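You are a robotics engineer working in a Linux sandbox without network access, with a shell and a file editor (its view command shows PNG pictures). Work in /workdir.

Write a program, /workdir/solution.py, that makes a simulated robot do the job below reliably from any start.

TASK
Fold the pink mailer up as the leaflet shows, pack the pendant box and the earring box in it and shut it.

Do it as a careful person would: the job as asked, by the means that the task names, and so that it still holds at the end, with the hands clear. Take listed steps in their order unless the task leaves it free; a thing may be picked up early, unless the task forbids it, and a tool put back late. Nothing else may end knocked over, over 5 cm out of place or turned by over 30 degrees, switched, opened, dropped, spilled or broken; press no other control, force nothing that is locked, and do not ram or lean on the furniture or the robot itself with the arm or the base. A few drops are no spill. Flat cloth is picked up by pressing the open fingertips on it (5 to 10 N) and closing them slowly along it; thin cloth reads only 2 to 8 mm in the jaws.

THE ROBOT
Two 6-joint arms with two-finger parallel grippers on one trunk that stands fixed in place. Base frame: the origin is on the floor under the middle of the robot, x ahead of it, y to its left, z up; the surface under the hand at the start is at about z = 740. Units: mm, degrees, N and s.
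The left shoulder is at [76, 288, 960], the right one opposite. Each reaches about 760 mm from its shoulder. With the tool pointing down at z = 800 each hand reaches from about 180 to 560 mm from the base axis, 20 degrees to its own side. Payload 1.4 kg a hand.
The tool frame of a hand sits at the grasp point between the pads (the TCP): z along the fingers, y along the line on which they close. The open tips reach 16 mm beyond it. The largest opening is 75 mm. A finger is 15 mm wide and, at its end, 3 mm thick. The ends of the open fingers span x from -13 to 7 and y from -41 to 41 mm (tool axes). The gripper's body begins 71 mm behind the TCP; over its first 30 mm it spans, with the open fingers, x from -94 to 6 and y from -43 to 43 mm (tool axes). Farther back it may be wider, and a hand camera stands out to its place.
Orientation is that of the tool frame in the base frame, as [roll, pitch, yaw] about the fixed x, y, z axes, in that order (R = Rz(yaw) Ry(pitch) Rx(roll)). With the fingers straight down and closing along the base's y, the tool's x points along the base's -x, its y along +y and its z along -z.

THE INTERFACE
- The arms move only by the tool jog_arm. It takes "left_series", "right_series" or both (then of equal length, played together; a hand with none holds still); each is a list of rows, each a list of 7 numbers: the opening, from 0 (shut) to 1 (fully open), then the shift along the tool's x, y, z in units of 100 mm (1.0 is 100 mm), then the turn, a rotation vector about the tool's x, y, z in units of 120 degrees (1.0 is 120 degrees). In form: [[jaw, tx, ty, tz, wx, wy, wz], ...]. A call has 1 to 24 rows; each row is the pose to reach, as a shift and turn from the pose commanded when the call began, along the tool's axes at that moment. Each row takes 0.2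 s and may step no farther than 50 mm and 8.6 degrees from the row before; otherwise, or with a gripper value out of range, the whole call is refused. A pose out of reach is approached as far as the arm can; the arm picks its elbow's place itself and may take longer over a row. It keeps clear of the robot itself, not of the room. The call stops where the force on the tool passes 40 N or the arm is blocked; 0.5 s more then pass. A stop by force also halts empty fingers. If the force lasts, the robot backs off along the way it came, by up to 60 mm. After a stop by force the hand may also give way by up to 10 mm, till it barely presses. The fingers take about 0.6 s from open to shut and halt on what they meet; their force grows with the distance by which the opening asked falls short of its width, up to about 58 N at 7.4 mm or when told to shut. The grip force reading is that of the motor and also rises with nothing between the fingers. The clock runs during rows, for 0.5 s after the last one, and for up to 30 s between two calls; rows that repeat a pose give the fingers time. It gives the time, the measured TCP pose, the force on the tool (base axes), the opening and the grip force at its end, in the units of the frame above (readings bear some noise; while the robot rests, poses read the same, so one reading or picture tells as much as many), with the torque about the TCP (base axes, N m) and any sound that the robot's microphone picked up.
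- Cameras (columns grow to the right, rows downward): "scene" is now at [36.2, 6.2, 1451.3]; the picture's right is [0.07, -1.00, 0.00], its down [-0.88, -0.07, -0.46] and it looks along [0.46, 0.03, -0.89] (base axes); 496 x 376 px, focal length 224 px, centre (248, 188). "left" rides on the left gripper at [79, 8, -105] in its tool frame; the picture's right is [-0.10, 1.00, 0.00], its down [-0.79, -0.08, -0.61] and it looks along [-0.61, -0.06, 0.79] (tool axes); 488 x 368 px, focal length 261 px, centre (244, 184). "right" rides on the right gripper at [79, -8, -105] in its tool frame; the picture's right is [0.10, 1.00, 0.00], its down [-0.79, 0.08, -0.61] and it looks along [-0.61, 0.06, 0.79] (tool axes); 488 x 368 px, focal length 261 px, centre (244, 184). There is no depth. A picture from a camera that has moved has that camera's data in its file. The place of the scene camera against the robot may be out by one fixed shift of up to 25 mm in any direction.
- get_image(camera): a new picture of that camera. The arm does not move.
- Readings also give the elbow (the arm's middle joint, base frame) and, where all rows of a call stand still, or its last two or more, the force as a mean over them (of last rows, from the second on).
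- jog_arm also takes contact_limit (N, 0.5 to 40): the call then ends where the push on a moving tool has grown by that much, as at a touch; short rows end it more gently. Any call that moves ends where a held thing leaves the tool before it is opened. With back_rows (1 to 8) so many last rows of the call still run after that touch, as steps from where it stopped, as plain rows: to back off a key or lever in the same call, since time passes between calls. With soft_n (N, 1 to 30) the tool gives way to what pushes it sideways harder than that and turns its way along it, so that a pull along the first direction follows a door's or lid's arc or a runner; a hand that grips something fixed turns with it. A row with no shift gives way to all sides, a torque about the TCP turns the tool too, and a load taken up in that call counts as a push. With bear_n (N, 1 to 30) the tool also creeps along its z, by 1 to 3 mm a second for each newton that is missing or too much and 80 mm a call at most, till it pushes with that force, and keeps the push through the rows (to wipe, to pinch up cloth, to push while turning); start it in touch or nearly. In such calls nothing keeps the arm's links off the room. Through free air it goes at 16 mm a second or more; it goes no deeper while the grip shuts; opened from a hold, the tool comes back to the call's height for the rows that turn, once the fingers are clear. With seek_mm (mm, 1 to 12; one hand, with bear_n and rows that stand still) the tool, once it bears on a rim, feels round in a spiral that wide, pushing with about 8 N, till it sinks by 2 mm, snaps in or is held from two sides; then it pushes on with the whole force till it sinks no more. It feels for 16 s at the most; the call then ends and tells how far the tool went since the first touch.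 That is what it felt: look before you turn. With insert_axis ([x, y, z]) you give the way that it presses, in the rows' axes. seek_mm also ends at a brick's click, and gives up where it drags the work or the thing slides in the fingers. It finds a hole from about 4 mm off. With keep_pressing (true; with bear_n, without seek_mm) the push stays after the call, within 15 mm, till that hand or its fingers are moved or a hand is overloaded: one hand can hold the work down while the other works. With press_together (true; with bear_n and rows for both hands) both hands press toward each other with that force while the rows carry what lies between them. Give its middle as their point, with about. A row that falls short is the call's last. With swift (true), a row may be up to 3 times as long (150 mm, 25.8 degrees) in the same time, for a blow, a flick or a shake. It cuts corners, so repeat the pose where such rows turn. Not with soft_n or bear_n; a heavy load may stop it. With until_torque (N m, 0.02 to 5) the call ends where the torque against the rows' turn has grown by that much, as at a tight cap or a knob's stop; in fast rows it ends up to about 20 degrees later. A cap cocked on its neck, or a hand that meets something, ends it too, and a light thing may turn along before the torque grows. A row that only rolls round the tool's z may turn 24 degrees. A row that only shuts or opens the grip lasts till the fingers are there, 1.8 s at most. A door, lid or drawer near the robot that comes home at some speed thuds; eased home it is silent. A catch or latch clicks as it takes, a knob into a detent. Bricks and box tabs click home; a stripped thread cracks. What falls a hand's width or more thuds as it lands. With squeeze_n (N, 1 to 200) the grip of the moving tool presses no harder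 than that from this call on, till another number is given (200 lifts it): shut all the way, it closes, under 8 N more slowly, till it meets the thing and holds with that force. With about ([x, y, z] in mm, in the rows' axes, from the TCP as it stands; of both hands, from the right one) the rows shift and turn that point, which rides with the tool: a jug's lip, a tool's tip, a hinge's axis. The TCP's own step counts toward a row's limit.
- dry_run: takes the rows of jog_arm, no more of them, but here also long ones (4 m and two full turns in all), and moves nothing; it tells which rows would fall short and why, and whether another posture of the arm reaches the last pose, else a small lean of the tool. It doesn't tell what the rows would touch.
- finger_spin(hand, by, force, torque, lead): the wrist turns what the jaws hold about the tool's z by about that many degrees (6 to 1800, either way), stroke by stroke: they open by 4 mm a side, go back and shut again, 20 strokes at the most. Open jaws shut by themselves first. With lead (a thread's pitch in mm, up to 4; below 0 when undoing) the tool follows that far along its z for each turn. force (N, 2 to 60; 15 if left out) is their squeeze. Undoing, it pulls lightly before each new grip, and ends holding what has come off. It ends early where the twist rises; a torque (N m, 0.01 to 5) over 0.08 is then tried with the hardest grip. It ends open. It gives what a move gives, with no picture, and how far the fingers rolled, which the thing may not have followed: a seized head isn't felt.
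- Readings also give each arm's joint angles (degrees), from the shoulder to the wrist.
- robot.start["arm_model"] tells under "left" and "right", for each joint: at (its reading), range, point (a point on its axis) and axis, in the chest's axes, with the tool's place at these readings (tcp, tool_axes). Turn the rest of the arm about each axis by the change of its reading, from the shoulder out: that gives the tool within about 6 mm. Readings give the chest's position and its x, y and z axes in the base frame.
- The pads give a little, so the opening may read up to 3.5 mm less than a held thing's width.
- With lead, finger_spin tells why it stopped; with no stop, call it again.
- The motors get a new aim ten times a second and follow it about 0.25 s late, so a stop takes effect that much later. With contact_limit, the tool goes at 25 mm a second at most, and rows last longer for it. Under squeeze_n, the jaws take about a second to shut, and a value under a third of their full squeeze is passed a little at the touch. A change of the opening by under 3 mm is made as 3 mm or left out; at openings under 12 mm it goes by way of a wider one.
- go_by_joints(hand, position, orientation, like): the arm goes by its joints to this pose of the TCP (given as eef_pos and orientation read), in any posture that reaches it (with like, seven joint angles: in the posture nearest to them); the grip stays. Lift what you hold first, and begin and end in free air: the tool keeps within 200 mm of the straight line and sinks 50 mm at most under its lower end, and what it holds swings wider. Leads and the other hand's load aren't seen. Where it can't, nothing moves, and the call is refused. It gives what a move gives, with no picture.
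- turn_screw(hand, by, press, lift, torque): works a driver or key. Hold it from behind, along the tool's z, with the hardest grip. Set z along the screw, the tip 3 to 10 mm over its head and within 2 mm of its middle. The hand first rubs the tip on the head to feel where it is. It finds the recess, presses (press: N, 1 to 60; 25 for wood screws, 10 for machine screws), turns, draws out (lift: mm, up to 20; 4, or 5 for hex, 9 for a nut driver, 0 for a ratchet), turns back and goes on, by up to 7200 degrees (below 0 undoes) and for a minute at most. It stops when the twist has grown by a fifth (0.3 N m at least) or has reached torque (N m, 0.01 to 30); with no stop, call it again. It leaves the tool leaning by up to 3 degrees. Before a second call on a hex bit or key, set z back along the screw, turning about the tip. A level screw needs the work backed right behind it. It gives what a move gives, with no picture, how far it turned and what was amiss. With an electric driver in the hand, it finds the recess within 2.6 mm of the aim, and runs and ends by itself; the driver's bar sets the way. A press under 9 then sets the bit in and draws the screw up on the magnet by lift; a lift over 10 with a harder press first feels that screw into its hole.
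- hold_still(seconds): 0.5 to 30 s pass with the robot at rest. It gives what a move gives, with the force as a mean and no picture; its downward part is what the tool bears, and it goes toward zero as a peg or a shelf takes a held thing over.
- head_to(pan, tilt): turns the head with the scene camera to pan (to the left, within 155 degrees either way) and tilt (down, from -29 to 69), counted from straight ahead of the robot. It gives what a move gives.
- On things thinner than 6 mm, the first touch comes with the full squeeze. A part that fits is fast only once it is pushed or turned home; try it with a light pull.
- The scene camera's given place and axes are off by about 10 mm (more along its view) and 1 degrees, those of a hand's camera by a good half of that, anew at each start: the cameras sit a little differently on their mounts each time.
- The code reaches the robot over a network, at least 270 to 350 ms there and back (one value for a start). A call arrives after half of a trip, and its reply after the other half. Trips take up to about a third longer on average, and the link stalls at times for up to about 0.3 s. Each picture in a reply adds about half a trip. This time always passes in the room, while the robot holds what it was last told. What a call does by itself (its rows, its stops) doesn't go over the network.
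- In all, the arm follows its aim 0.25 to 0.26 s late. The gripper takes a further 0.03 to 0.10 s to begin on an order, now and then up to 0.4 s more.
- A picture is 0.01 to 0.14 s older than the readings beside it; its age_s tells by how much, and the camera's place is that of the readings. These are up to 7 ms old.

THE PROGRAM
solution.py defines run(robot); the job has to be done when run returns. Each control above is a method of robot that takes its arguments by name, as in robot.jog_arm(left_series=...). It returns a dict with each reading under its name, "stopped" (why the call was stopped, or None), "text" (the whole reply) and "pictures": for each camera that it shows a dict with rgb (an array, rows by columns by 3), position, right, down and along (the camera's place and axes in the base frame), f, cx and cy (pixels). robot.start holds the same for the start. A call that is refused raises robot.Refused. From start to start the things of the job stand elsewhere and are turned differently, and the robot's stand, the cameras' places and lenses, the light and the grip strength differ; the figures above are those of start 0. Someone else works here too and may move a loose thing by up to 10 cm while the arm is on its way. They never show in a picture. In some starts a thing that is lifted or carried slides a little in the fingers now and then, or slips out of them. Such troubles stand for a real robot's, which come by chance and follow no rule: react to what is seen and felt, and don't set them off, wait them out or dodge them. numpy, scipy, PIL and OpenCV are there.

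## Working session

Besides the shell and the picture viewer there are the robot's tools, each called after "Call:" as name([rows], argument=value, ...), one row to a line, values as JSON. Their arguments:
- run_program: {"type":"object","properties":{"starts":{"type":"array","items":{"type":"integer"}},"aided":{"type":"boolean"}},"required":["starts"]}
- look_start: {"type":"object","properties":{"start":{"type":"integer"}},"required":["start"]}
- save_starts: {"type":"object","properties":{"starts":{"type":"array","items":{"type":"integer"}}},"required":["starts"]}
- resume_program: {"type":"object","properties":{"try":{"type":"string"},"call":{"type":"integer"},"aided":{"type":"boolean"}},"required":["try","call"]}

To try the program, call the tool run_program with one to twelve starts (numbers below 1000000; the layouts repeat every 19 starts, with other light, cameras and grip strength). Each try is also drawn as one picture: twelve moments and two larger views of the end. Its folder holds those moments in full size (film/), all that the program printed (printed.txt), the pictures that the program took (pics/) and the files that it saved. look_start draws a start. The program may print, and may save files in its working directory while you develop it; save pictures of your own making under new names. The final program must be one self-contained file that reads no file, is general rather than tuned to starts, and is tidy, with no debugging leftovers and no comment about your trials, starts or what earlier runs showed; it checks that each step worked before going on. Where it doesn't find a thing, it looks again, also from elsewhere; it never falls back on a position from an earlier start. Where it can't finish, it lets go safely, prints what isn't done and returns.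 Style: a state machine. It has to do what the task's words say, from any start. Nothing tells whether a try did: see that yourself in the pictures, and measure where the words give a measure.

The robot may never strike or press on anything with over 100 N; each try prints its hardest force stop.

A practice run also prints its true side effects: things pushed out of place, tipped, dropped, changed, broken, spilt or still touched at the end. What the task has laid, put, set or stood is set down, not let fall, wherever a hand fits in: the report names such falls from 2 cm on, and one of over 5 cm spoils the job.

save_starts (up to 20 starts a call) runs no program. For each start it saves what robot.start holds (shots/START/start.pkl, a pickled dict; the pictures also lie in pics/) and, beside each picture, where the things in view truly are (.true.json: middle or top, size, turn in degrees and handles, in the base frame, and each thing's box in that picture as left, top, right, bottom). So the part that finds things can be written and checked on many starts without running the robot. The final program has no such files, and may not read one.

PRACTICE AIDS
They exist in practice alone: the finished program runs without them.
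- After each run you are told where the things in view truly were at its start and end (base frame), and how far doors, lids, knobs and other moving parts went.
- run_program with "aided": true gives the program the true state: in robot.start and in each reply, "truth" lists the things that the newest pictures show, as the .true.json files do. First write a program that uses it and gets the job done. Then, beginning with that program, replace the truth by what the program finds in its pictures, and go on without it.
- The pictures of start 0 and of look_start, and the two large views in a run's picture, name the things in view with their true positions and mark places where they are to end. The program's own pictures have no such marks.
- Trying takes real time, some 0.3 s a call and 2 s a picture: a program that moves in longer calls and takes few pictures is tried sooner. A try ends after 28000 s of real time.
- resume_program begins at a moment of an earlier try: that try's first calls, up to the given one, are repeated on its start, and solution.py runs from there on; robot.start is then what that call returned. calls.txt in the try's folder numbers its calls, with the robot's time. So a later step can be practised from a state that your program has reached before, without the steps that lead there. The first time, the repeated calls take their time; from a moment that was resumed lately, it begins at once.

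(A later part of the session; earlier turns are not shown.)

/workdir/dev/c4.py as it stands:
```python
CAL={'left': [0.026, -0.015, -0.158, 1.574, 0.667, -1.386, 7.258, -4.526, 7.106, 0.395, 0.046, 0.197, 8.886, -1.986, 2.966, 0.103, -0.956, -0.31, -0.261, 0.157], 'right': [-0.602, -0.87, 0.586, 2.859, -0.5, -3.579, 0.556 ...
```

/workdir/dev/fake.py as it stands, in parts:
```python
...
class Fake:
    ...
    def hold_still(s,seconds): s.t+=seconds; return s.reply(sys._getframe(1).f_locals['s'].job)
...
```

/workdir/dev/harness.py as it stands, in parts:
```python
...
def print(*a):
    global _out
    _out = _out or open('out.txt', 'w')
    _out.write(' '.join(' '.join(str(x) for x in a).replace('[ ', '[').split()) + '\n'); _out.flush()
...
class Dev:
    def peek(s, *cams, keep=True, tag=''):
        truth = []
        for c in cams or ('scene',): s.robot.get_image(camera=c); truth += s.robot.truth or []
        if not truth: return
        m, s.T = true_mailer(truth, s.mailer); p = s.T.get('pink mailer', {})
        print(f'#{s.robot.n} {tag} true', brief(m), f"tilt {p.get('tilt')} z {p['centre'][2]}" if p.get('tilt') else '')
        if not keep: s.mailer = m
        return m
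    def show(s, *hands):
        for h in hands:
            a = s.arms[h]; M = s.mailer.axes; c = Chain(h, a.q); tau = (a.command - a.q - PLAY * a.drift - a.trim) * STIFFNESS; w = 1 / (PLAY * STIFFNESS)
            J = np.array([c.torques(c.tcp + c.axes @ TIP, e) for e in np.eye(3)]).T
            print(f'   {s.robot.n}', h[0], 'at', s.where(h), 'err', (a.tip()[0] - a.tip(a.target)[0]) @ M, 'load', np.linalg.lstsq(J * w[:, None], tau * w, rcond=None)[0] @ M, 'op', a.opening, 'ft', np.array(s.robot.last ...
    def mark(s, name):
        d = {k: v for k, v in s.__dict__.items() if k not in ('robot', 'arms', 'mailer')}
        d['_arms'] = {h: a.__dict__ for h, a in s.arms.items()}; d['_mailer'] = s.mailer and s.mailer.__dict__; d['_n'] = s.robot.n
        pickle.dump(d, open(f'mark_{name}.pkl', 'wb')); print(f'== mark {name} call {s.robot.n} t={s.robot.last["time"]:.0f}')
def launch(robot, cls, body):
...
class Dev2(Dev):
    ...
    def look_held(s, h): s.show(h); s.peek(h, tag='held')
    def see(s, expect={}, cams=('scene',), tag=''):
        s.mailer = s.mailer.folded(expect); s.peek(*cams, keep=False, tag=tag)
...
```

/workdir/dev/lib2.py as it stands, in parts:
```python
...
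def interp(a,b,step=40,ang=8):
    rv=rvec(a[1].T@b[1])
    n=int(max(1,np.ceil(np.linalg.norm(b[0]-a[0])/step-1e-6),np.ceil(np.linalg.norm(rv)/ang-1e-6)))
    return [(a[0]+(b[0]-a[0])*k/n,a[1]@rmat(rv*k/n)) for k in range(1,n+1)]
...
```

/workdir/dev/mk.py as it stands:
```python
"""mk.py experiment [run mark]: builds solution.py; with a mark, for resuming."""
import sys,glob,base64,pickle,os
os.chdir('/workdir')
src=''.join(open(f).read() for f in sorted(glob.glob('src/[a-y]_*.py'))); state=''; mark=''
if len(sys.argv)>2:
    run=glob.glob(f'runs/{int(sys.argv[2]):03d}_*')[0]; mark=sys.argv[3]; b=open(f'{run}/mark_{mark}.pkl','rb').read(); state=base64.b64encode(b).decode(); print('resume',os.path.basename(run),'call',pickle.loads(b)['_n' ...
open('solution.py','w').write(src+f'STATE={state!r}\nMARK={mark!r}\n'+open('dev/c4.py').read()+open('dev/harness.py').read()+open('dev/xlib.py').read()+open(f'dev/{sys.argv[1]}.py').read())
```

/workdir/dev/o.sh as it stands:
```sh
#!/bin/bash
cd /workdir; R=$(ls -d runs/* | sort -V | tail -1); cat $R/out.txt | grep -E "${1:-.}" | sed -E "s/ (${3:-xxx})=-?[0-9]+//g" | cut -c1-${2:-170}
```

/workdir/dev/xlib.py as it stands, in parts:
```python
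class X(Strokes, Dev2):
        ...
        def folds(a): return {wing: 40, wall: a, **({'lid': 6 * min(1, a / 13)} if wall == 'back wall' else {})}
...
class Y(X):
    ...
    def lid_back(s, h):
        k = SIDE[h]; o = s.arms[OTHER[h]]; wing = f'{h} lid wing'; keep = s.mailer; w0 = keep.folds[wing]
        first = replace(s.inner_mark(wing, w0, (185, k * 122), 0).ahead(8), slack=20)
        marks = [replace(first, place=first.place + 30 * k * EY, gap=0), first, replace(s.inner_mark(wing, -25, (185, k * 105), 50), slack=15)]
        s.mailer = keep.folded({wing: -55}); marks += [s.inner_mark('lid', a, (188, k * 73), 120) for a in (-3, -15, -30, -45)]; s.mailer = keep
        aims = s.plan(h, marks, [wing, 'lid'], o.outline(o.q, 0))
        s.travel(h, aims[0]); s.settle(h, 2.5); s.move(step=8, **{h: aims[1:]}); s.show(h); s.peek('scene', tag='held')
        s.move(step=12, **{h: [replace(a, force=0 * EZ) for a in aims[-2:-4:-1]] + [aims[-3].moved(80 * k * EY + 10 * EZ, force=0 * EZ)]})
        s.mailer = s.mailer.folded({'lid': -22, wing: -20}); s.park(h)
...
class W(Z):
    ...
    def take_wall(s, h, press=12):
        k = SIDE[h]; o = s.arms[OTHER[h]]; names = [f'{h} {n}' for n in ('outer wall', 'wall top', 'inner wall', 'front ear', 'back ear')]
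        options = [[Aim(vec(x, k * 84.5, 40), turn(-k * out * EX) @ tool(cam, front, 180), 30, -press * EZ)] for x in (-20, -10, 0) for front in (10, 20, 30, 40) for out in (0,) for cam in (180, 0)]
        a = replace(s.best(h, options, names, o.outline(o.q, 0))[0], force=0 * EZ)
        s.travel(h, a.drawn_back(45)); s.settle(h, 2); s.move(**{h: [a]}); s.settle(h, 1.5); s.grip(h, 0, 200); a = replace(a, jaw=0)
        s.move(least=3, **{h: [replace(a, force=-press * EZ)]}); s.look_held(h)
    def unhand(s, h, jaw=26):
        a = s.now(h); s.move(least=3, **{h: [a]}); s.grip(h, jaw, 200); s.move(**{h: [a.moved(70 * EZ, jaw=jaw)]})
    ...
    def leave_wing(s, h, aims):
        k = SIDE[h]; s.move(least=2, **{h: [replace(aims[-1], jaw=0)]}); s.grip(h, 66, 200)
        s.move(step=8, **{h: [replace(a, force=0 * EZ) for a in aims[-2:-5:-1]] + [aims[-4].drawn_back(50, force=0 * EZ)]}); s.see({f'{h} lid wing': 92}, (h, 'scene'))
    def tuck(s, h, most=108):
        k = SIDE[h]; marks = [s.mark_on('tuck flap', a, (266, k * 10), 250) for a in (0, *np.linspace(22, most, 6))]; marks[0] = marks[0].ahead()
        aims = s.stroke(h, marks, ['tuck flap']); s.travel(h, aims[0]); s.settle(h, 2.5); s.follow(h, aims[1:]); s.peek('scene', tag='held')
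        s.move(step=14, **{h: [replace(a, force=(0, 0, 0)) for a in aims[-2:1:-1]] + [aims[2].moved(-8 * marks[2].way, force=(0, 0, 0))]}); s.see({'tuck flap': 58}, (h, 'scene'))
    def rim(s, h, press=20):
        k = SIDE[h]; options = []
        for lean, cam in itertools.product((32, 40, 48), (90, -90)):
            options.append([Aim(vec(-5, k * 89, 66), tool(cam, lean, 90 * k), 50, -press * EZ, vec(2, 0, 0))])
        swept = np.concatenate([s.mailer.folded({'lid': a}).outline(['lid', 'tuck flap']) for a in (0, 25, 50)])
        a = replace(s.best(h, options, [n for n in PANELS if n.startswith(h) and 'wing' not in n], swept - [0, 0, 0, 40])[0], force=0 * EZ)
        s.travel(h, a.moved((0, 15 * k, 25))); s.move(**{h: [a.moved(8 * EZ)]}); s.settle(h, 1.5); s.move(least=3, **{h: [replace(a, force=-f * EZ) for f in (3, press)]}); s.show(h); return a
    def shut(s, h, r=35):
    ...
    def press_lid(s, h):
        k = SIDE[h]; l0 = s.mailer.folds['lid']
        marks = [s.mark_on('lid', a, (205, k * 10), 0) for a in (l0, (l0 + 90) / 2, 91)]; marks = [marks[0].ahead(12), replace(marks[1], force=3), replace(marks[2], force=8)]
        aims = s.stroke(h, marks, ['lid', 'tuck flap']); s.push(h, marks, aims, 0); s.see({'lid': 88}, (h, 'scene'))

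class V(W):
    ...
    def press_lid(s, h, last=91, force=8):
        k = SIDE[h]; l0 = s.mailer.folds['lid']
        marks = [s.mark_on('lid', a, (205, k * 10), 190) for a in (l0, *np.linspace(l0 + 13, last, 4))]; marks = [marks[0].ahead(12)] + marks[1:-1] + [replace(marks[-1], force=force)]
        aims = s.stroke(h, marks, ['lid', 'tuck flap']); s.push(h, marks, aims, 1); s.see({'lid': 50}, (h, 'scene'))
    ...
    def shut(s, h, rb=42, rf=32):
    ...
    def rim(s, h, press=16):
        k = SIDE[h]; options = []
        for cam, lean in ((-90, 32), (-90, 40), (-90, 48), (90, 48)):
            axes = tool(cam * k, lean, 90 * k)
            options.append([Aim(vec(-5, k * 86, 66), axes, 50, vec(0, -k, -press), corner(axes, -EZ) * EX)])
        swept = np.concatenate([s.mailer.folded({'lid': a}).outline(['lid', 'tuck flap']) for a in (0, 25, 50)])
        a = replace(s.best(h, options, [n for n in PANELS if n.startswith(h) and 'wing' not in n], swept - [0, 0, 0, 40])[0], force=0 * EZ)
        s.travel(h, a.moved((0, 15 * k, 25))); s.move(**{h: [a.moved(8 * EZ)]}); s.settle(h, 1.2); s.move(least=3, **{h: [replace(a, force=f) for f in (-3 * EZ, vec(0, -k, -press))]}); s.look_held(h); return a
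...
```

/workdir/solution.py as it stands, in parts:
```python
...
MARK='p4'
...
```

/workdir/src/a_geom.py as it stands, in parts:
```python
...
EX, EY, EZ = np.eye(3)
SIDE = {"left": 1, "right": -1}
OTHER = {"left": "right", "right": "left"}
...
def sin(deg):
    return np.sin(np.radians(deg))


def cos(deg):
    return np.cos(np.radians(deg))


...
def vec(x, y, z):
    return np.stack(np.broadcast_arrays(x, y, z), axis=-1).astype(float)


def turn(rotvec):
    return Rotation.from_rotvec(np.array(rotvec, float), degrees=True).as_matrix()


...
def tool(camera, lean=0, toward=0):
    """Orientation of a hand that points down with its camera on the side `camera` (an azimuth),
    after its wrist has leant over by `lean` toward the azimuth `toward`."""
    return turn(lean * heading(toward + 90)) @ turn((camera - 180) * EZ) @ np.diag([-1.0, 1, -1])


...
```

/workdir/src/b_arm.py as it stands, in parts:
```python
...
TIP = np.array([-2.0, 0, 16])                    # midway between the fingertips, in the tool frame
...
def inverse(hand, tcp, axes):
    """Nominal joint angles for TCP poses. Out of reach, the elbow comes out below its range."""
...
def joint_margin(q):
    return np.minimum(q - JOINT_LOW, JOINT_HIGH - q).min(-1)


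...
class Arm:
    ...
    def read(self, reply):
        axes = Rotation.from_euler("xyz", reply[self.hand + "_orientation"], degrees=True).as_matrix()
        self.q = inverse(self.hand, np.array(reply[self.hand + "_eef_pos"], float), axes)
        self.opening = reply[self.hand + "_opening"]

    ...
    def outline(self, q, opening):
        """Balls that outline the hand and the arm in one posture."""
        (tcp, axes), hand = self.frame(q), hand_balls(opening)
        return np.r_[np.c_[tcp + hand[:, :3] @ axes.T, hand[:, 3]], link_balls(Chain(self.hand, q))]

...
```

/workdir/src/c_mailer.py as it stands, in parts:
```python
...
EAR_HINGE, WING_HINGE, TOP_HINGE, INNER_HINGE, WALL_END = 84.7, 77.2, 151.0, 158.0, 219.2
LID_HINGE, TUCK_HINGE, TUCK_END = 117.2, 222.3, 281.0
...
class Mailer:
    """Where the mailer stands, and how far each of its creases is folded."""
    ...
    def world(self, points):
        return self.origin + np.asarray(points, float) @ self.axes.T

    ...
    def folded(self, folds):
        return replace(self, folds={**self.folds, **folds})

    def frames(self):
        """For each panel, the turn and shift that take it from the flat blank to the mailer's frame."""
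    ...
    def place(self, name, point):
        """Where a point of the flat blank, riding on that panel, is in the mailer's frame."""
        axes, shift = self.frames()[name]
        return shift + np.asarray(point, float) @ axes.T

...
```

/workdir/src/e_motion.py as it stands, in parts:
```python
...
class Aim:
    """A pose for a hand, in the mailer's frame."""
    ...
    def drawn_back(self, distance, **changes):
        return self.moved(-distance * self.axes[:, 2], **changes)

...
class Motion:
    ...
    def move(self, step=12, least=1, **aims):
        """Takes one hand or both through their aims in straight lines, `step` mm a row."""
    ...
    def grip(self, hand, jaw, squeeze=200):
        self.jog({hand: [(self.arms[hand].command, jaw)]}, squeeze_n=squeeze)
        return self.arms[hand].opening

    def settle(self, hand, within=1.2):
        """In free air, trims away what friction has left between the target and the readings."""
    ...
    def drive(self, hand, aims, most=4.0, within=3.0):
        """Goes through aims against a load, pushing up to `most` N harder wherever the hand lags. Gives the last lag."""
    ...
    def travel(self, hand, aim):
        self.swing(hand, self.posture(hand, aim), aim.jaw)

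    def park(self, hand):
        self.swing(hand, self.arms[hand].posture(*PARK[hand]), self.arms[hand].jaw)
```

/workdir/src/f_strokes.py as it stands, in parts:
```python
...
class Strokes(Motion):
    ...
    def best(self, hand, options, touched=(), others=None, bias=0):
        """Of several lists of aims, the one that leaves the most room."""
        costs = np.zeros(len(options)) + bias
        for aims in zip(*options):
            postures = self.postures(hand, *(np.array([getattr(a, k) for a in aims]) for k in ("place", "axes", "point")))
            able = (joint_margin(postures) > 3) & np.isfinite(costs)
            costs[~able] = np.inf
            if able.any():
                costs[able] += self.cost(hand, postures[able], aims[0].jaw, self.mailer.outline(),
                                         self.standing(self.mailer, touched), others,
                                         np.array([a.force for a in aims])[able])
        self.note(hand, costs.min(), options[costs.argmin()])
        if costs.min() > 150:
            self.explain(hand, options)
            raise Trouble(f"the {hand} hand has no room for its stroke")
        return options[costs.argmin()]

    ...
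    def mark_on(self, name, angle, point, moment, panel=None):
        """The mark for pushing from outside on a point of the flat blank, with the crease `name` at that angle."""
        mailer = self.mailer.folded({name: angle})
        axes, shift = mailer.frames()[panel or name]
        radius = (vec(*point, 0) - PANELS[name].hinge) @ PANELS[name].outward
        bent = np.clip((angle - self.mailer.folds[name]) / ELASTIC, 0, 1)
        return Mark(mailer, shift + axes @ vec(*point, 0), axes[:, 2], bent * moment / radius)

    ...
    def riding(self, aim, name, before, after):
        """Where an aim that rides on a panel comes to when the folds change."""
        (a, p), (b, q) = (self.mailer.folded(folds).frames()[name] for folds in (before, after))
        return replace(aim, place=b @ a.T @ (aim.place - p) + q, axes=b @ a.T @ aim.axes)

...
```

```bash
cd /workdir; for r in 062 063 064 065 066 067 068 069 072 073; do echo "--- $r"; grep -E "true|mark|plan" runs/${r}_*/out.txt | sed -E "s/ (lfe|lbe|low|lwt|liw|rfe|rbe|row|rwt|riw|fw|bw)=-?[0-9]+//g" | cut -c1-110 | grep -E -B1 "tf=|mark" | head -12; done
```

```text
--- 062
#393 held true 377.5 122.1 6.2 lw=172 rw=97
#395 held true 374.1 122.0 4.2 tf=8 lw=172 rw=97
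#397 held true 372.0 121.8 3.2 L=2 tf=10 lw=172 rw=97
#399 held true 371.7 121.9 2.9 L=2 tf=12 lw=172 rw=97
#401 held true 371.6 122.2 2.7 L=3 tf=12 lw=172 rw=97
#403 held true 371.6 122.4 2.4 L=3 tf=13 lw=172 rw=97
#405 held true 372.0 122.4 2.0 L=3 tf=14 lw=172 rw=97
--- 063
plan r cost 0.2 c285 l64 t280 | jm 27@0 table 122@6 body 125@0 card 22@6 arm 77@6 back [1 0 0 0 0 0 0]
#406 held true 369.6 121.1 1.2 L=3 tf=12 lw=172 rw=97
#409 true 373.2 117.0 4.2 tf=8 lw=172 rw=97 tilt 1 z 742.0
#415 true 381.1 111.8 5.8 tf=8 lw=104 rw=97
== mark tuck call 415 t=882
--
plan r cost 2.1 c285 l36 t260 c300 l24 t280 c315 l12 t240 c315 l12 t260 | jm 29@1 table 116@7 body 30@7 card 1
#431 held true 381.2 111.2 5.5 L=53 tf=8 lw=103 rw=97
#436 held true 381.1 111.1 5.2 L=63 tf=8 lw=103 rw=97
#442 held true 380.9 111.0 5.2 L=86 tf=8 lw=103 rw=97
#445 true 380.9 111.0 5.2 L=88 tf=8 lw=103 rw=97
== mark shut call 445 t=929
--- 064
plan r cost 0.0 c195 l64 t260 | jm 40@0 table 216@2 body 134@0 card 45@0 arm 66@2 back [1 1 0]
#392 held true 373.0 121.0 3.2 L=2 tf=13 lw=172 rw=97
#394 held true 373.1 121.4 2.9 L=3 tf=15 lw=172 rw=97
#396 held true 372.4 121.8 2.5 L=3 tf=22 lw=172 rw=97
#398 held true 372.3 121.8 2.3 L=3 tf=37 lw=172 rw=97
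#400 held true 372.6 120.6 3.6 L=2 tf=47 lw=172 rw=97
#402 true 372.6 120.5 3.6 tf=47 lw=172 rw=97
--- 065
plan r cost 1.9 c195 l55 t260 c225 l55 t260 | jm 45@0 table 145@6 body 126@0 card 2@6 arm 60@5 back [3 0 0 0 0
#408 held true 410.5 122.6 13.1 L=-2 tf=139 lw=172 rw=96 tilt 3 z 745.0
#411 true 390.3 122.4 9.6 L=-2 tf=58 lw=172 rw=96 tilt 2 z 743.0
#417 true 397.8 115.6 12.4 tf=58 lw=104 rw=96
== mark tuck call 417 t=890
--
plan r cost 18.4 c195 l55 t220 c225 l46 t220 | jm 65@7 table 59@7 body 33@7 card 4@4 arm 38@5 back [0 0 0 0 1 
#436 held true 397.9 115.4 12.4 tf=74 lw=103 rw=96
#441 held true 397.8 115.2 12.4 tf=74 lw=103 rw=96
#447 held true 397.9 115.0 12.4 tf=74 lw=103 rw=96
#450 true 397.8 115.0 12.3 tf=74 lw=103 rw=96
== mark shut call 450 t=937
--- 066
plan r cost 0.7 c180 l46 t260 c180 l24 t260 c180 l12 t280 | jm 16@4 table 134@4 body 84@4 card -16@3 arm 80@2 
#425 held true 397.7 114.9 12.0 L=82 tf=58 lw=103 rw=96
#428 true 397.7 115.1 12.0 L=45 tf=59 lw=103 rw=96
== mark lid call 428 t=914
plan r cost 31.8 c264 l40 t294 c268 l37 t279 c276 l40 t247 c280 l45 t236 | jm 5@0 table 91@5 body 72@5 card 2@
#435 held true 397.6 115.4 12.1 L=60 tf=59 lw=103 rw=96
#438 held true 395.8 114.6 11.1 L=57 tf=59 lw=103 rw=96
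#441 held true 394.2 114.0 10.3 L=59 tf=69 lw=103 rw=96
#444 held true 394.2 114.0 10.3 L=76 tf=69 lw=103 rw=96
#447 held true 395.2 115.0 10.5 L=84 tf=69 lw=103 rw=96
#449 held true 395.9 115.0 10.6 L=84 tf=68 lw=103 rw=96
#452 true 391.5 104.2 10.3 L=62 tf=69 lw=103 rw=96
--- 067
plan r cost 31.8 c264 l40 t294 c268 l37 t279 c276 l40 t247 c280 l45 t236 | jm 5@0 table 91@5 body 72@5 card 2@
#430 held true 398.0 115.1 12.2 L=44 tf=59 lw=103 rw=96
#432 true 398.0 115.1 12.2 L=44 tf=59 lw=103 rw=96
--- 068
plan r cost 19.2 c270 l48 t270 | jm 43@0 table 70@0 body 131@0 card 11@0 arm 179@0 [-5. -86. 66.]
#421 held true 397.9 116.9 12.6 tf=70 lw=103 rw=96
plan l cost 0.3 c180 l24 t120 c180 l24 t80 c180 l24 t40 | jm 23@4 table 113@4 body 130@4 card -16@3 arm 59@4 b
#428 held true 307.5 91.0 18.9 L=2 tf=70 lw=103 rw=96
#431 true 307.5 91.0 18.9 L=2 tf=70 lw=103 rw=96
== mark lid call 431 t=922
--- 069
plan r cost 2.9 c180 l52 t270 | jm 37@0 table 80@0 body 113@0 card 35@0 arm 191@0 [-15. -83.3 66. ]
#423 true 397.3 116.4 12.2 tf=58 lw=104 rw=96
plan l cost 0.0 c180 l12 t100 c180 l12 t60 c180 l12 t20 | jm 16@1 table 126@4 body 128@4 card -16@4 arm 71@4 b
#429 held true 397.2 116.7 12.3 L=79 tf=58 lw=103 rw=96
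#432 true 397.2 116.6 12.3 L=44 tf=58 lw=103 rw=96
== mark lid call 432 t=925
plan l cost 14.4 c94 l31 t52 c92 l25 t73 c86 l29 t124 c84 l37 t137 | jm 11@0 table 97@5 body 52@5 card 6@5 arm
#435 held true 397.1 116.8 12.3 L=46 tf=59 lw=103 rw=96
#438 held true 397.2 116.8 12.4 L=48 tf=74 lw=103 rw=96
#441 held true 397.3 116.7 12.3 L=52 tf=91 lw=103 rw=96
#444 held true 397.2 116.9 12.4 L=70 tf=90 lw=103 rw=96
#447 held true 397.1 117.2 12.2 L=78 tf=84 lw=103 rw=96
--- 072
#410 true 435.8 109.0 0.0 L=2 lw=103 rw=90
== mark wings call 410 t=882
--
plan l cost 0.2 c180 l24 t140 c180 l24 t100 c180 l24 t60 c180 l24 t40 | jm 20@4 table 108@5 body 123@5 card -1
#426 held true 435.5 110.9 -0.1 L=84 tf=3 lw=103 rw=90
#429 true 435.2 110.8 -0.0 L=47 tf=2 lw=103 rw=90
== mark lid call 429 t=922
plan l cost 16.1 c90 l24 t92 c87 l27 t116 c85 l34 t134 c85 l34 t133 c82 l42 t142 c80 l51 t148 | jm 21@0 table 
#433 held true 435.4 111.0 0.0 L=88 tf=4 lw=103 rw=90
#435 held true 435.4 111.0 0.0 L=88 tf=5 lw=103 rw=90
#437 held true 435.4 111.1 0.0 L=87 tf=31 lw=103 rw=90
#439 held true 435.3 111.1 0.0 L=87 tf=41 lw=103 rw=90
--- 073
#373 true 430.9 109.2 0.6 lw=-3
== mark p4 call 373 t=810
--
#391 held true 430.9 107.5 0.7 lw=-3
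#394 held true 431.4 107.5 0.8 L=-14 tf=98 lw=-3
#398 true 431.4 107.5 0.8 tf=40 lw=-3
== mark tuck call 398 t=851
plan r cost 30.0 c270 l70 t270 | jm 23@1 table 56@0 body 109@0 card -5@7 arm 78@7 [ 76.2 -110.1 112.6]
#402 held true 430.4 108.2 0.4 L=7 tf=40 lw=-3 rw=17 tilt 1 z 742.0
#404 held true 429.8 108.6 0.0 L=8 tf=37 lw=-3 rw=21
#406 held true 429.6 108.3 -0.1 L=6 tf=40 lw=-3 rw=17
#411 true 423.7 106.6 -3.0 L=4 tf=40 lw=-3 rw=12
```

```bash
cd /workdir; cat >> dev/xlib.py <<'E'
    def tuck(s, h, most=140, back=-18, r=33, depth=26):
        k = SIDE[h]; name = 'tuck flap'; o = s.arms[OTHER[h]]; options = []; t0, l0 = s.mailer.folds[name], s.mailer.folds['lid']
        axes, shift = s.mailer.frames()[name]; skews = list(itertools.product((0, 8, 16, 24, 32), (1, -1)))
        for skew, flip in skews:
            z = vec(-sin(skew), -k * cos(skew), 0); y = flip * EZ
            a = Aim(shift + axes @ vec(TUCK_HINGE + r, k * (72.8 - depth), 1.5), axes @ np.column_stack([np.cross(y, z), y, z]), 30, point=vec(0, 0, 0))
            def ride(l, t, f): return replace(s.riding(a, name, {}, {name: t, 'lid': l}), jaw=0, force=-f * s.mailer.folded({'lid': l}).frames()['lid'][0][:, 2])
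            options.append([a.drawn_back(depth + 20), a] + [ride(l0 + (back - l0) * u, t0 + (most - t0) * u, 3 * min(1, .3 + 2 * u)) for u in np.linspace(0, 1, 10)[1:]] + [ride(-12, 95, 1), ride(-5, 58, 0)])
        aims = s.best(h, options, [name], o.outline(o.q, o.jaw))
        s.travel(h, aims[0]); s.settle(h, 2); s.move(step=8, **{h: aims[1:2]}); s.grip(h, 0, 200); s.look_held(h)
        s.move(step=12, **{h: aims[2:-2]}); s.show(h); s.peek('scene', h, tag='held')
        s.move(step=12, **{h: aims[-2:]}); s.move(least=3, **{h: [replace(aims[-1], jaw=30), aims[-1].drawn_back(depth + 25, jaw=30)]}); s.see({name: 58, 'lid': -4}, ('scene', h))
    def wing(s, h, squeeze=20):
        k = SIDE[h]; name = f'{h} lid wing'; o = s.arms[OTHER[h]]; options = []; w0 = s.mailer.folds[name]; keep = s.mailer; l0 = keep.folds['lid']
        for lean, cam, spin in itertools.product((38, 46, 54, 62, 70, 78), (-90, 90), (0, -15, 15)):
            axes = turn(spin * k * EZ) @ tool(cam, lean, 90 * k); front = -np.sign(axes[0, 1]); aims = []
            for a, jaw, f, l in ((w0 - 28, 74, 0, 0), (w0, 74, 0, 0), (20, 74, 1.8, 6), (42, 74, 1.8, 6), (64, 74, 1.9, 4), (85, 74, 2, 1), (105, 74, 2.1, 0), (125, 66, 2.2, -2)):
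                s.mailer = keep.folded({'lid': l0 + l}); m = s.mark_on(name, a, (168, k * (WING_HINGE + 40)), 0); s.mailer = keep
                aims.append(Aim(m.place, axes, jaw, f * m.way, vec(2, front * (jaw / 2 + np.interp(a, [0, 60, 110], [6, 2, 0])), 0)))
            aims.append(Aim(s.mailer.place('lid', (166, k * 46, 4)), tool(cam, lean, 90 * k), 50, point=vec(2, 0, 0)))
            aims.append(replace(aims[-1], jaw=6))
            options.append(aims)
        aims = s.best(h, options, [name, 'lid'], o.outline(o.q, o.jaw))[:-1]
        s.travel(h, aims[0]); s.settle(h, 2.5); s.drive(h, aims[1:6]); s.look_held(h); s.drive(h, aims[6:]); s.look_held(h)
        s.grip(h, 0, squeeze); s.look_held(h); return aims
E
cat > dev/x9.py <<'E'
def body(s):
    go = [MARK in ('', FIRST)]
    def stage(name):
        if not go[0]: go[0] = name == MARK; return False
        if name == STOP: go[0] = False; globals()['MARK'] = 'never'
        return go[0]
    if stage('tuck'):
        s.take_wall(L); s.tuck(Rr); s.mark('tuck')
    if stage('rwing'):
        a = s.wing(Rr); s.leave_wing(Rr, a); s.mark('rwing')
    if stage('lwing'):
        s.unhand(L); s.park(L); s.see(); s.rim(Rr); a = s.wing(L); s.leave_wing(L, a); s.mark('lwing')
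    if stage('lid'):
        s.press_lid(L, 84, 1.9); s.show(Rr); s.mark('lid')
    if stage('shut'):
        s.shut(L); s.show(Rr); s.mark('shut')
    if stage('press'):
        s.press_lid(L); s.park(L); s.unhand(Rr, 20); s.park(Rr); s.see(); s.robot.hold_still(seconds=30); s.see(); s.mark('press')
FIRST, STOP = 'p4', ''
def run(robot): launch(robot, V, body)
E
python3 dev/mk.py x9 73 p4 && python3 dev/fake.py; grep -E "plan|Error|Trouble" /tmp/out.txt
```

```text
resume 073_start4 call 373
FAILED tuck')
                    ~~~~~~^^^^
  File "solution.py", line 1372, in tuck
    aims = s.best(h, options, [name], o.outline(o.q, o.jaw))
  File "solution.py", line 685, in best
    raise Trouble(f"the {hand} hand has no room for its stroke")
sol.Trouble: the right hand has no room for its stroke

fake end 4 calls 8 s
plan l cost 1.5 c180 l30 t180 | jm 44@0 table 83@0 body 90@0 card 22@0 arm 309@0 [-10. 84.5 40. ]
plan r cost inf c269 l90 t270 c283 l90 t270 c310 l90 t270 c337 l90 t270 c4 l90 t270 c31 l90 t270 c322 l90 t270 | jm 2@10 table 37@10 body 73@7 card 1@8 arm 86@11 [57.7 -92.8 202.8]
Traceback (most recent call last): File "solution.py", line 921, in launch try: body(job) ~~~~^^^^^ File "solution.py", line 1396, in body s.take_wall(L); s.tuck(Rr); s.mark('tuck') ~~~~~~^^^^ File "solution.py", line 1372, in tuck aims = s.best(h, options, [name], o.outline(o.q, o.jaw)) File "solution.py", line 685, in best raise Trouble(f"the {hand} hand has no room for its stroke") sol.Trouble: the right hand has no room for its stroke
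```

```bash
cd /workdir; cat > dev/t2.py <<'E'
import glob
exec(''.join(open(f).read() for f in sorted(glob.glob('/workdir/src/[a-y]_*.py'))))
np.set_printoptions(precision=0,suppress=True,linewidth=200)
for h,k in SIDE.items():
  for pose in ((435,110,0),(435,0,0),(435,110,25),(435,110,-25)):
    m=Mailer(*pose).folded({'back wall':90})
    for skew,flip in itertools.product((0,20),(1,-1)):
        z = vec(-sin(skew), -k * cos(skew), 0); y = flip * EZ; Q=[]
        for l,t in ((0,0),(-9,70),(-18,140)):
            axes,shift=m.folded({'lid':l,'tuck flap':t}).frames()['tuck flap']
            p=m.world(shift+axes@vec(TUCK_HINGE+33,k*47,1.5)); R=m.axes@axes@np.column_stack([np.cross(y,z),y,z])
            Q.append(inverse(h,p-R@TIP,R))
        Q=np.array(Q)
        if joint_margin(Q[0])>0: print(h,pose,skew,flip,joint_margin(Q),Q[0],Q[-1])
E
python3 dev/t2.py
```

```text
left (435, 110, 0) 20 1 [ 11.  13. -36.] [-6. 49. 78. 69. 21. 74.] [  -6.   68.  103. -124.   15.  102.]
left (435, 110, 0) 20 -1 [  9.  16. -48.] [ -2.  39.  75.  71.  20. -95.] [  -2.   72.  118. -136.   18.  -86.]
left (435, 0, 0) 0 -1 [ 7.  9. -4.] [  9.  39. 111. -60.   9.   0.] [  10.   58.  116.  -84.   10. -122.]
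left (435, 0, 0) 20 1 [  3.  18. -16.] [  9.  40.  95.  22.  22. 115.] [   9.   63.  108. -104.   28.   80.]
left (435, 0, 0) 20 -1 [ 22.  33. -29.] [ 13.  32.  89.  28.  24. -57.] [  15.   68.  120. -117.   34. -105.]
left (435, 110, 25) 0 -1 [ 15.  -2. -17.] [ -7.  24. 139. -73.  18.   0.] [  -5.   53.  142. -105.   20. -122.]
left (435, 110, 25) 20 -1 [ 27.  17. -47.] [ -3.  10. 123.   1.  29. -40.] [   4.   69.  142. -135.   47. -110.]
right (435, 110, 0) 0 1 [21. 19. -4.] [ 23.  44. 101. -55.  23.   0.] [  24.   60.  107.  -77.   24. -122.]
right (435, 110, 0) 20 1 [ 30.  36. -14.] [ 26.  37.  85.   8.  32. -35.] [  31.   68.  110. -102.   49. -111.]
right (435, 0, 0) 0 1 [ 7.  9. -4.] [  9.  39. 111. -60.   9.   0.] [  10.   58.  116.  -84.   10. -122.]
right (435, 0, 0) 20 1 [ 22.  33. -29.] [ 13.  32.  89.  28.  24. -57.] [  15.   68.  120. -117.   34. -105.]
right (435, 0, 0) 20 -1 [  3.  18. -16.] [  9.  40.  95.  22.  22. 115.] [   9.   63.  108. -104.   28.   80.]
right (435, 110, -25) 0 1 [20.  8. -5.] [ 29.  30. 128. -68.  54.   0.] [  33.   55.  129.  -93.   58. -122.]
right (435, 110, -25) 20 1 [ 56.  27. -21.] [ 31.  20. 115. -22.  58. -13.] [  42.   65.  124. -109.   84. -119.]
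```

```bash
cd /workdir; sed -i 's/def tuck(s, h, most=140, back=-18, r=33, depth=26)/def tuck(s, h, most=138, back=-33, r=33, depth=26)/; s/t0 + (most - t0) \* u, 3 \* min(1, .3 + 2 \* u)) for u in np.linspace(0, 1, 10)/t0 + (most - t0) * u, 4.5 * min(1, .3 + 1.5 * u)) for u in np.linspace(0, 1, 10)/; s/\[ride(-12, 95, 1), ride(-5, 58, 0)\]/[ride(-20, 95, 1.5), ride(-10, 58, 0)]/' dev/xlib.py
python3 dev/mk.py x9 73 p4 && python3 dev/fake.py; grep -E "plan|Error|Trouble" /tmp/out.txt
```

```text
resume 073_start4 call 373
FAILED tuck')
                    ~~~~~~^^^^
  File "solution.py", line 1372, in tuck
    aims = s.best(h, options, [name], o.outline(o.q, o.jaw))
  File "solution.py", line 685, in best
    raise Trouble(f"the {hand} hand has no room for its stroke")
sol.Trouble: the right hand has no room for its stroke

fake end 4 calls 8 s
plan l cost 1.5 c180 l30 t180 | jm 44@0 table 83@0 body 90@0 card 22@0 arm 309@0 [-10. 84.5 40. ]
plan r cost 270.4 c269 l90 t270 c281 l90 t270 c304 l90 t270 c328 l90 t270 c351 l90 t270 c14 l90 t270 c317 l90 t270 | jm 8@10 table 45@10 body 76@11 card 1@11 arm 86@12 [57.7 -92.8 202.8]
Traceback (most recent call last): File "solution.py", line 921, in launch try: body(job) ~~~~^^^^^ File "solution.py", line 1396, in body s.take_wall(L); s.tuck(Rr); s.mark('tuck') ~~~~~~^^^^ File "solution.py", line 1372, in tuck aims = s.best(h, options, [name], o.outline(o.q, o.jaw)) File "solution.py", line 685, in best raise Trouble(f"the {hand} hand has no room for its stroke") sol.Trouble: the right hand has no room for its stroke
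```

```bash
cd /workdir; sed -i 's/if costs.min() > 150:/if costs.min() > 400:/' src/f_strokes.py
python3 dev/mk.py x9 73 p4 && python3 dev/fake.py; grep -E "plan|Error|Trouble" /tmp/out.txt
```

```text
resume 073_start4 call 373
fake end 67 calls 191 s
plan l cost 1.5 c180 l30 t180 | jm 44@0 table 83@0 body 90@0 card 22@0 arm 309@0 [-10. 84.5 40. ]
plan r cost 270.4 c269 l90 t270 c281 l90 t270 c304 l90 t270 c328 l90 t270 c351 l90 t270 c14 l90 t270 c317 l90 t270 | jm 8@10 table 45@10 body 76@11 card 1@11 arm 86@12 [57.7 -92.8 202.8]
plan r cost 43.0 c255 l78 t255 c270 l78 t270 | jm 25@8 table 37@8 body 119@8 card -4@8 arm 77@7 [ 78.7 -111.9 113.7]
plan r cost 3.7 c180 l52 t270 | jm 41@0 table 80@0 body 121@0 card 35@0 arm 303@0 [-15. -83.3 66. ]
plan l cost 18.0 c285 l38 t105 c270 l38 t90 | jm 10@7 table 120@8 body 119@0 card 9@8 arm 104@7 [80.4 110.8 113.6]
plan l cost 0.7 c180 l24 t140 c180 l24 t100 c180 l24 t60 | jm 23@4 table 112@4 body 124@4 card -23@4 arm 79@3 back [6 2 0 0 0]
plan l cost 0.5 c92 l25 t72 c86 l31 t128 c81 l47 t146 | jm 16@0 table 90@6 body 44@6 card 43@6 arm 71@6 [-39.2 0. 146.9]
plan l cost 0.0 c165 l12 t120 | jm 33@0 table 121@4 body 123@4 card 33@4 arm 64@1 back [0 0 0 0 0]
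```

Call:
resume_program(try="073_start4", call=373, aided=true)

```text
start 4: the program ran to its end; ended at 1064 s after 118 calls; force stops 0; side effects: none; picture: runs/075_start4/film.png
truly, at the start (base frame, mm): pink mailer middle [424.0, -25.0, 741.0], turned -105.0 degrees; pendant box middle [517.0, -282.0, 757.0], turned -56.0 degrees; pink mailer inside top [428.0, -26.0, 743.0], turned -105.0 degrees; earring box middle [430.0, -341.0, 757.0], turned -56.0 degrees; pink mailer left inner wall middle [472.0, 158.0, 741.0], turned to 0.0 degrees (shut 90.0, open 0.0); pink mailer left front ear middle [370.0, 101.0, 741.0], turned to -0.0 degrees (shut 90.0, open 0.0); pink mailer left wall top middle [463.0, 125.0, 741.0], turned to 0.0 degrees (shut 90.0, open 0.0); pink mailer left outer wall middle [454.0, 91.0, 741.0], turned to -0.0 degrees (shut 90.0, open 0.0); order board middle [476.0, -310.0, 744.0], turned -56.0 degrees; pink mailer right inner wall middle [376.0, -208.0, 741.0], turned to 0.0 degrees (shut 90.0, open 0.0); pink mailer right wall top middle [384.0, -175.0, 741.0], turned to 0.0 degrees (shut 90.0, open 0.0); pink mailer front wall middle [341.0, -3.0, 741.0], turned to 0.0 degrees (shut 90.0, open 0.0)
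truly, at the end (base frame, mm): pink mailer left wall top middle [432.0, 197.0, 805.0], turned to 88.1 degrees (shut 90.0, open 0.0); order board middle [475.0, -310.0, 744.0], turned -56.0 degrees; pink mailer left outer wall middle [432.0, 201.0, 773.0], turned to 89.6 degrees (shut 90.0, open 0.0); pink mailer left inner wall middle [432.0, 194.0, 774.0], turned to 91.3 degrees (shut 90.0, open 0.0); pink mailer front wall middle [378.0, 112.0, 773.0], turned to 89.3 degrees (shut 90.0, open 0.0); pink mailer lid middle [432.0, 112.0, 802.0], turned to 91.2 degrees (shut 90.0, open 0.0); pink mailer tuck flap middle [381.0, 112.0, 772.0], turned to 88.4 degrees (shut 90.0, open 0.0); pink mailer back wall middle [485.0, 112.0, 773.0], turned to 91.1 degrees (shut 90.0, open 0.0); pink mailer right wall top middle [432.0, 27.0, 805.0], turned to 88.5 degrees (shut 90.0, open 0.0); pink mailer right lid wing middle [433.0, 38.0, 779.0], turned to 97.7 degrees (shut 90.0, open 0.0); pink mailer right inner wall middle [432.0, 31.0, 774.0], turned to 90.8 degrees (shut 90.0, open 0.0); pink mailer right outer wall middle [432.0, 24.0, 773.0], turned to 89.6 degrees (shut 90.0, open 0.0)
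truly, parts that move: pink mailer left inner wall turns from 90 (shut) to 0 (open) degrees: 0 at the start, 0 to 92.6 on the way, 91.3 at the end; pink mailer left front ear turns from 90 (shut) to 0 (open) degrees: -0 at the start, -0 to 89.9 on the way, 89.5 at the end; pink mailer left wall top turns from 90 (shut) to 0 (open) degrees: 0 at the start, 0 to 88.3 on the way, 88.1 at the end; pink mailer left outer wall turns from 90 (shut) to 0 (open) degrees: -0 at the start, -0 to 90.4 on the way, 89.6 at the end; pink mailer right inner wall turns from 90 (shut) to 0 (open) degrees: 0 at the start, 0 to 92.9 on the way, 90.8 at the end; pink mailer right wall top turns from 90 (shut) to 0 (open) degrees: 0 at the start, 0 to 89 on the way, 88.5 at the end; pink mailer front wall turns from 90 (shut) to 0 (open) degrees: 0 at the start, 0 to 89.7 on the way, 89.3 at the end; pink mailer lid turns from 90 (shut) to 0 (open) degrees: -0.7 at the start, -26.2 to 91.4 on the way, 91.2 at the end
```

```bash
cd /workdir; dev/o.sh "^[^p]" 130 'lfe|lbe|low|lwt|liw|rfe|rbe|row|rwt|riw|fw|bw' | grep -v " at "
```

```text
#383 held true 431.0 108.6 0.6 lw=-3
#388 held true 431.0 108.8 0.6 lw=-3
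#392 held true 431.5 108.9 0.9 L=-26 tf=135 lw=-3 rw=-6
#396 true 431.4 108.9 1.0 L=-10 tf=57 lw=-3
== mark tuck call 396 t=852
#404 held true 431.0 109.6 0.7 L=-6 tf=57 lw=-3 rw=82 tilt 1 z 743.0
#408 held true 431.4 109.4 1.0 L=-11 tf=57 lw=-3 rw=135
#410 held true 431.4 109.3 1.0 L=-2 tf=58 lw=-3 rw=172
#415 true 431.4 109.2 1.0 L=-9 tf=57 lw=-3 rw=98
== mark rwing call 415 t=884
#420 true 432.5 109.6 0.4 L=-10 tf=57 lw=-3 rw=98
#426 true 432.4 110.4 0.4 L=-10 tf=57 lw=-3 rw=98
#436 held true 431.8 110.2 0.6 L=-6 tf=57 lw=97 rw=98 tilt 1 z 742.0
#440 held true 432.0 110.3 0.6 L=-10 tf=57 lw=140 rw=98
#442 held true 432.0 110.6 0.6 L=-2 tf=58 lw=172 rw=98
#447 true 432.1 110.4 0.5 L=-8 tf=58 lw=98 rw=98
== mark lwing call 447 t=940
#453 held true 431.9 110.9 0.7 L=83 tf=58 lw=97 rw=98
#456 true 432.0 110.8 0.7 L=46 tf=58 lw=97 rw=98
== mark lid call 456 t=964
[65, 65, 65, 51, 31, 31, 31]
#462 held true 432.0 111.0 0.8 L=58 tf=64 lw=97 rw=98
#464 held true 432.0 111.0 0.7 L=58 tf=82 lw=97 rw=98
#466 held true 431.9 111.2 0.6 L=58 tf=109 lw=97 rw=98
#468 held true 432.3 111.3 0.4 L=67 tf=107 lw=97 rw=98
#470 held true 432.3 111.3 0.4 L=78 tf=104 lw=97 rw=98
#472 held true 432.4 111.3 0.4 L=71 tf=106 lw=97 rw=98
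#475 true 432.4 111.3 0.4 L=63 tf=104 lw=97 rw=98
== mark shut call 475 t=998
#480 held true 432.3 111.4 0.4 L=91 tf=88 lw=97 rw=98
#483 true 432.3 111.4 0.4 L=91 tf=88 lw=97 rw=98
#489 true 432.0 112.2 0.0 L=91 tf=88 lw=97 rw=98
#491 true 432.0 112.2 0.0 L=91 tf=88 lw=97 rw=98
== mark press call 491 t=1063
```

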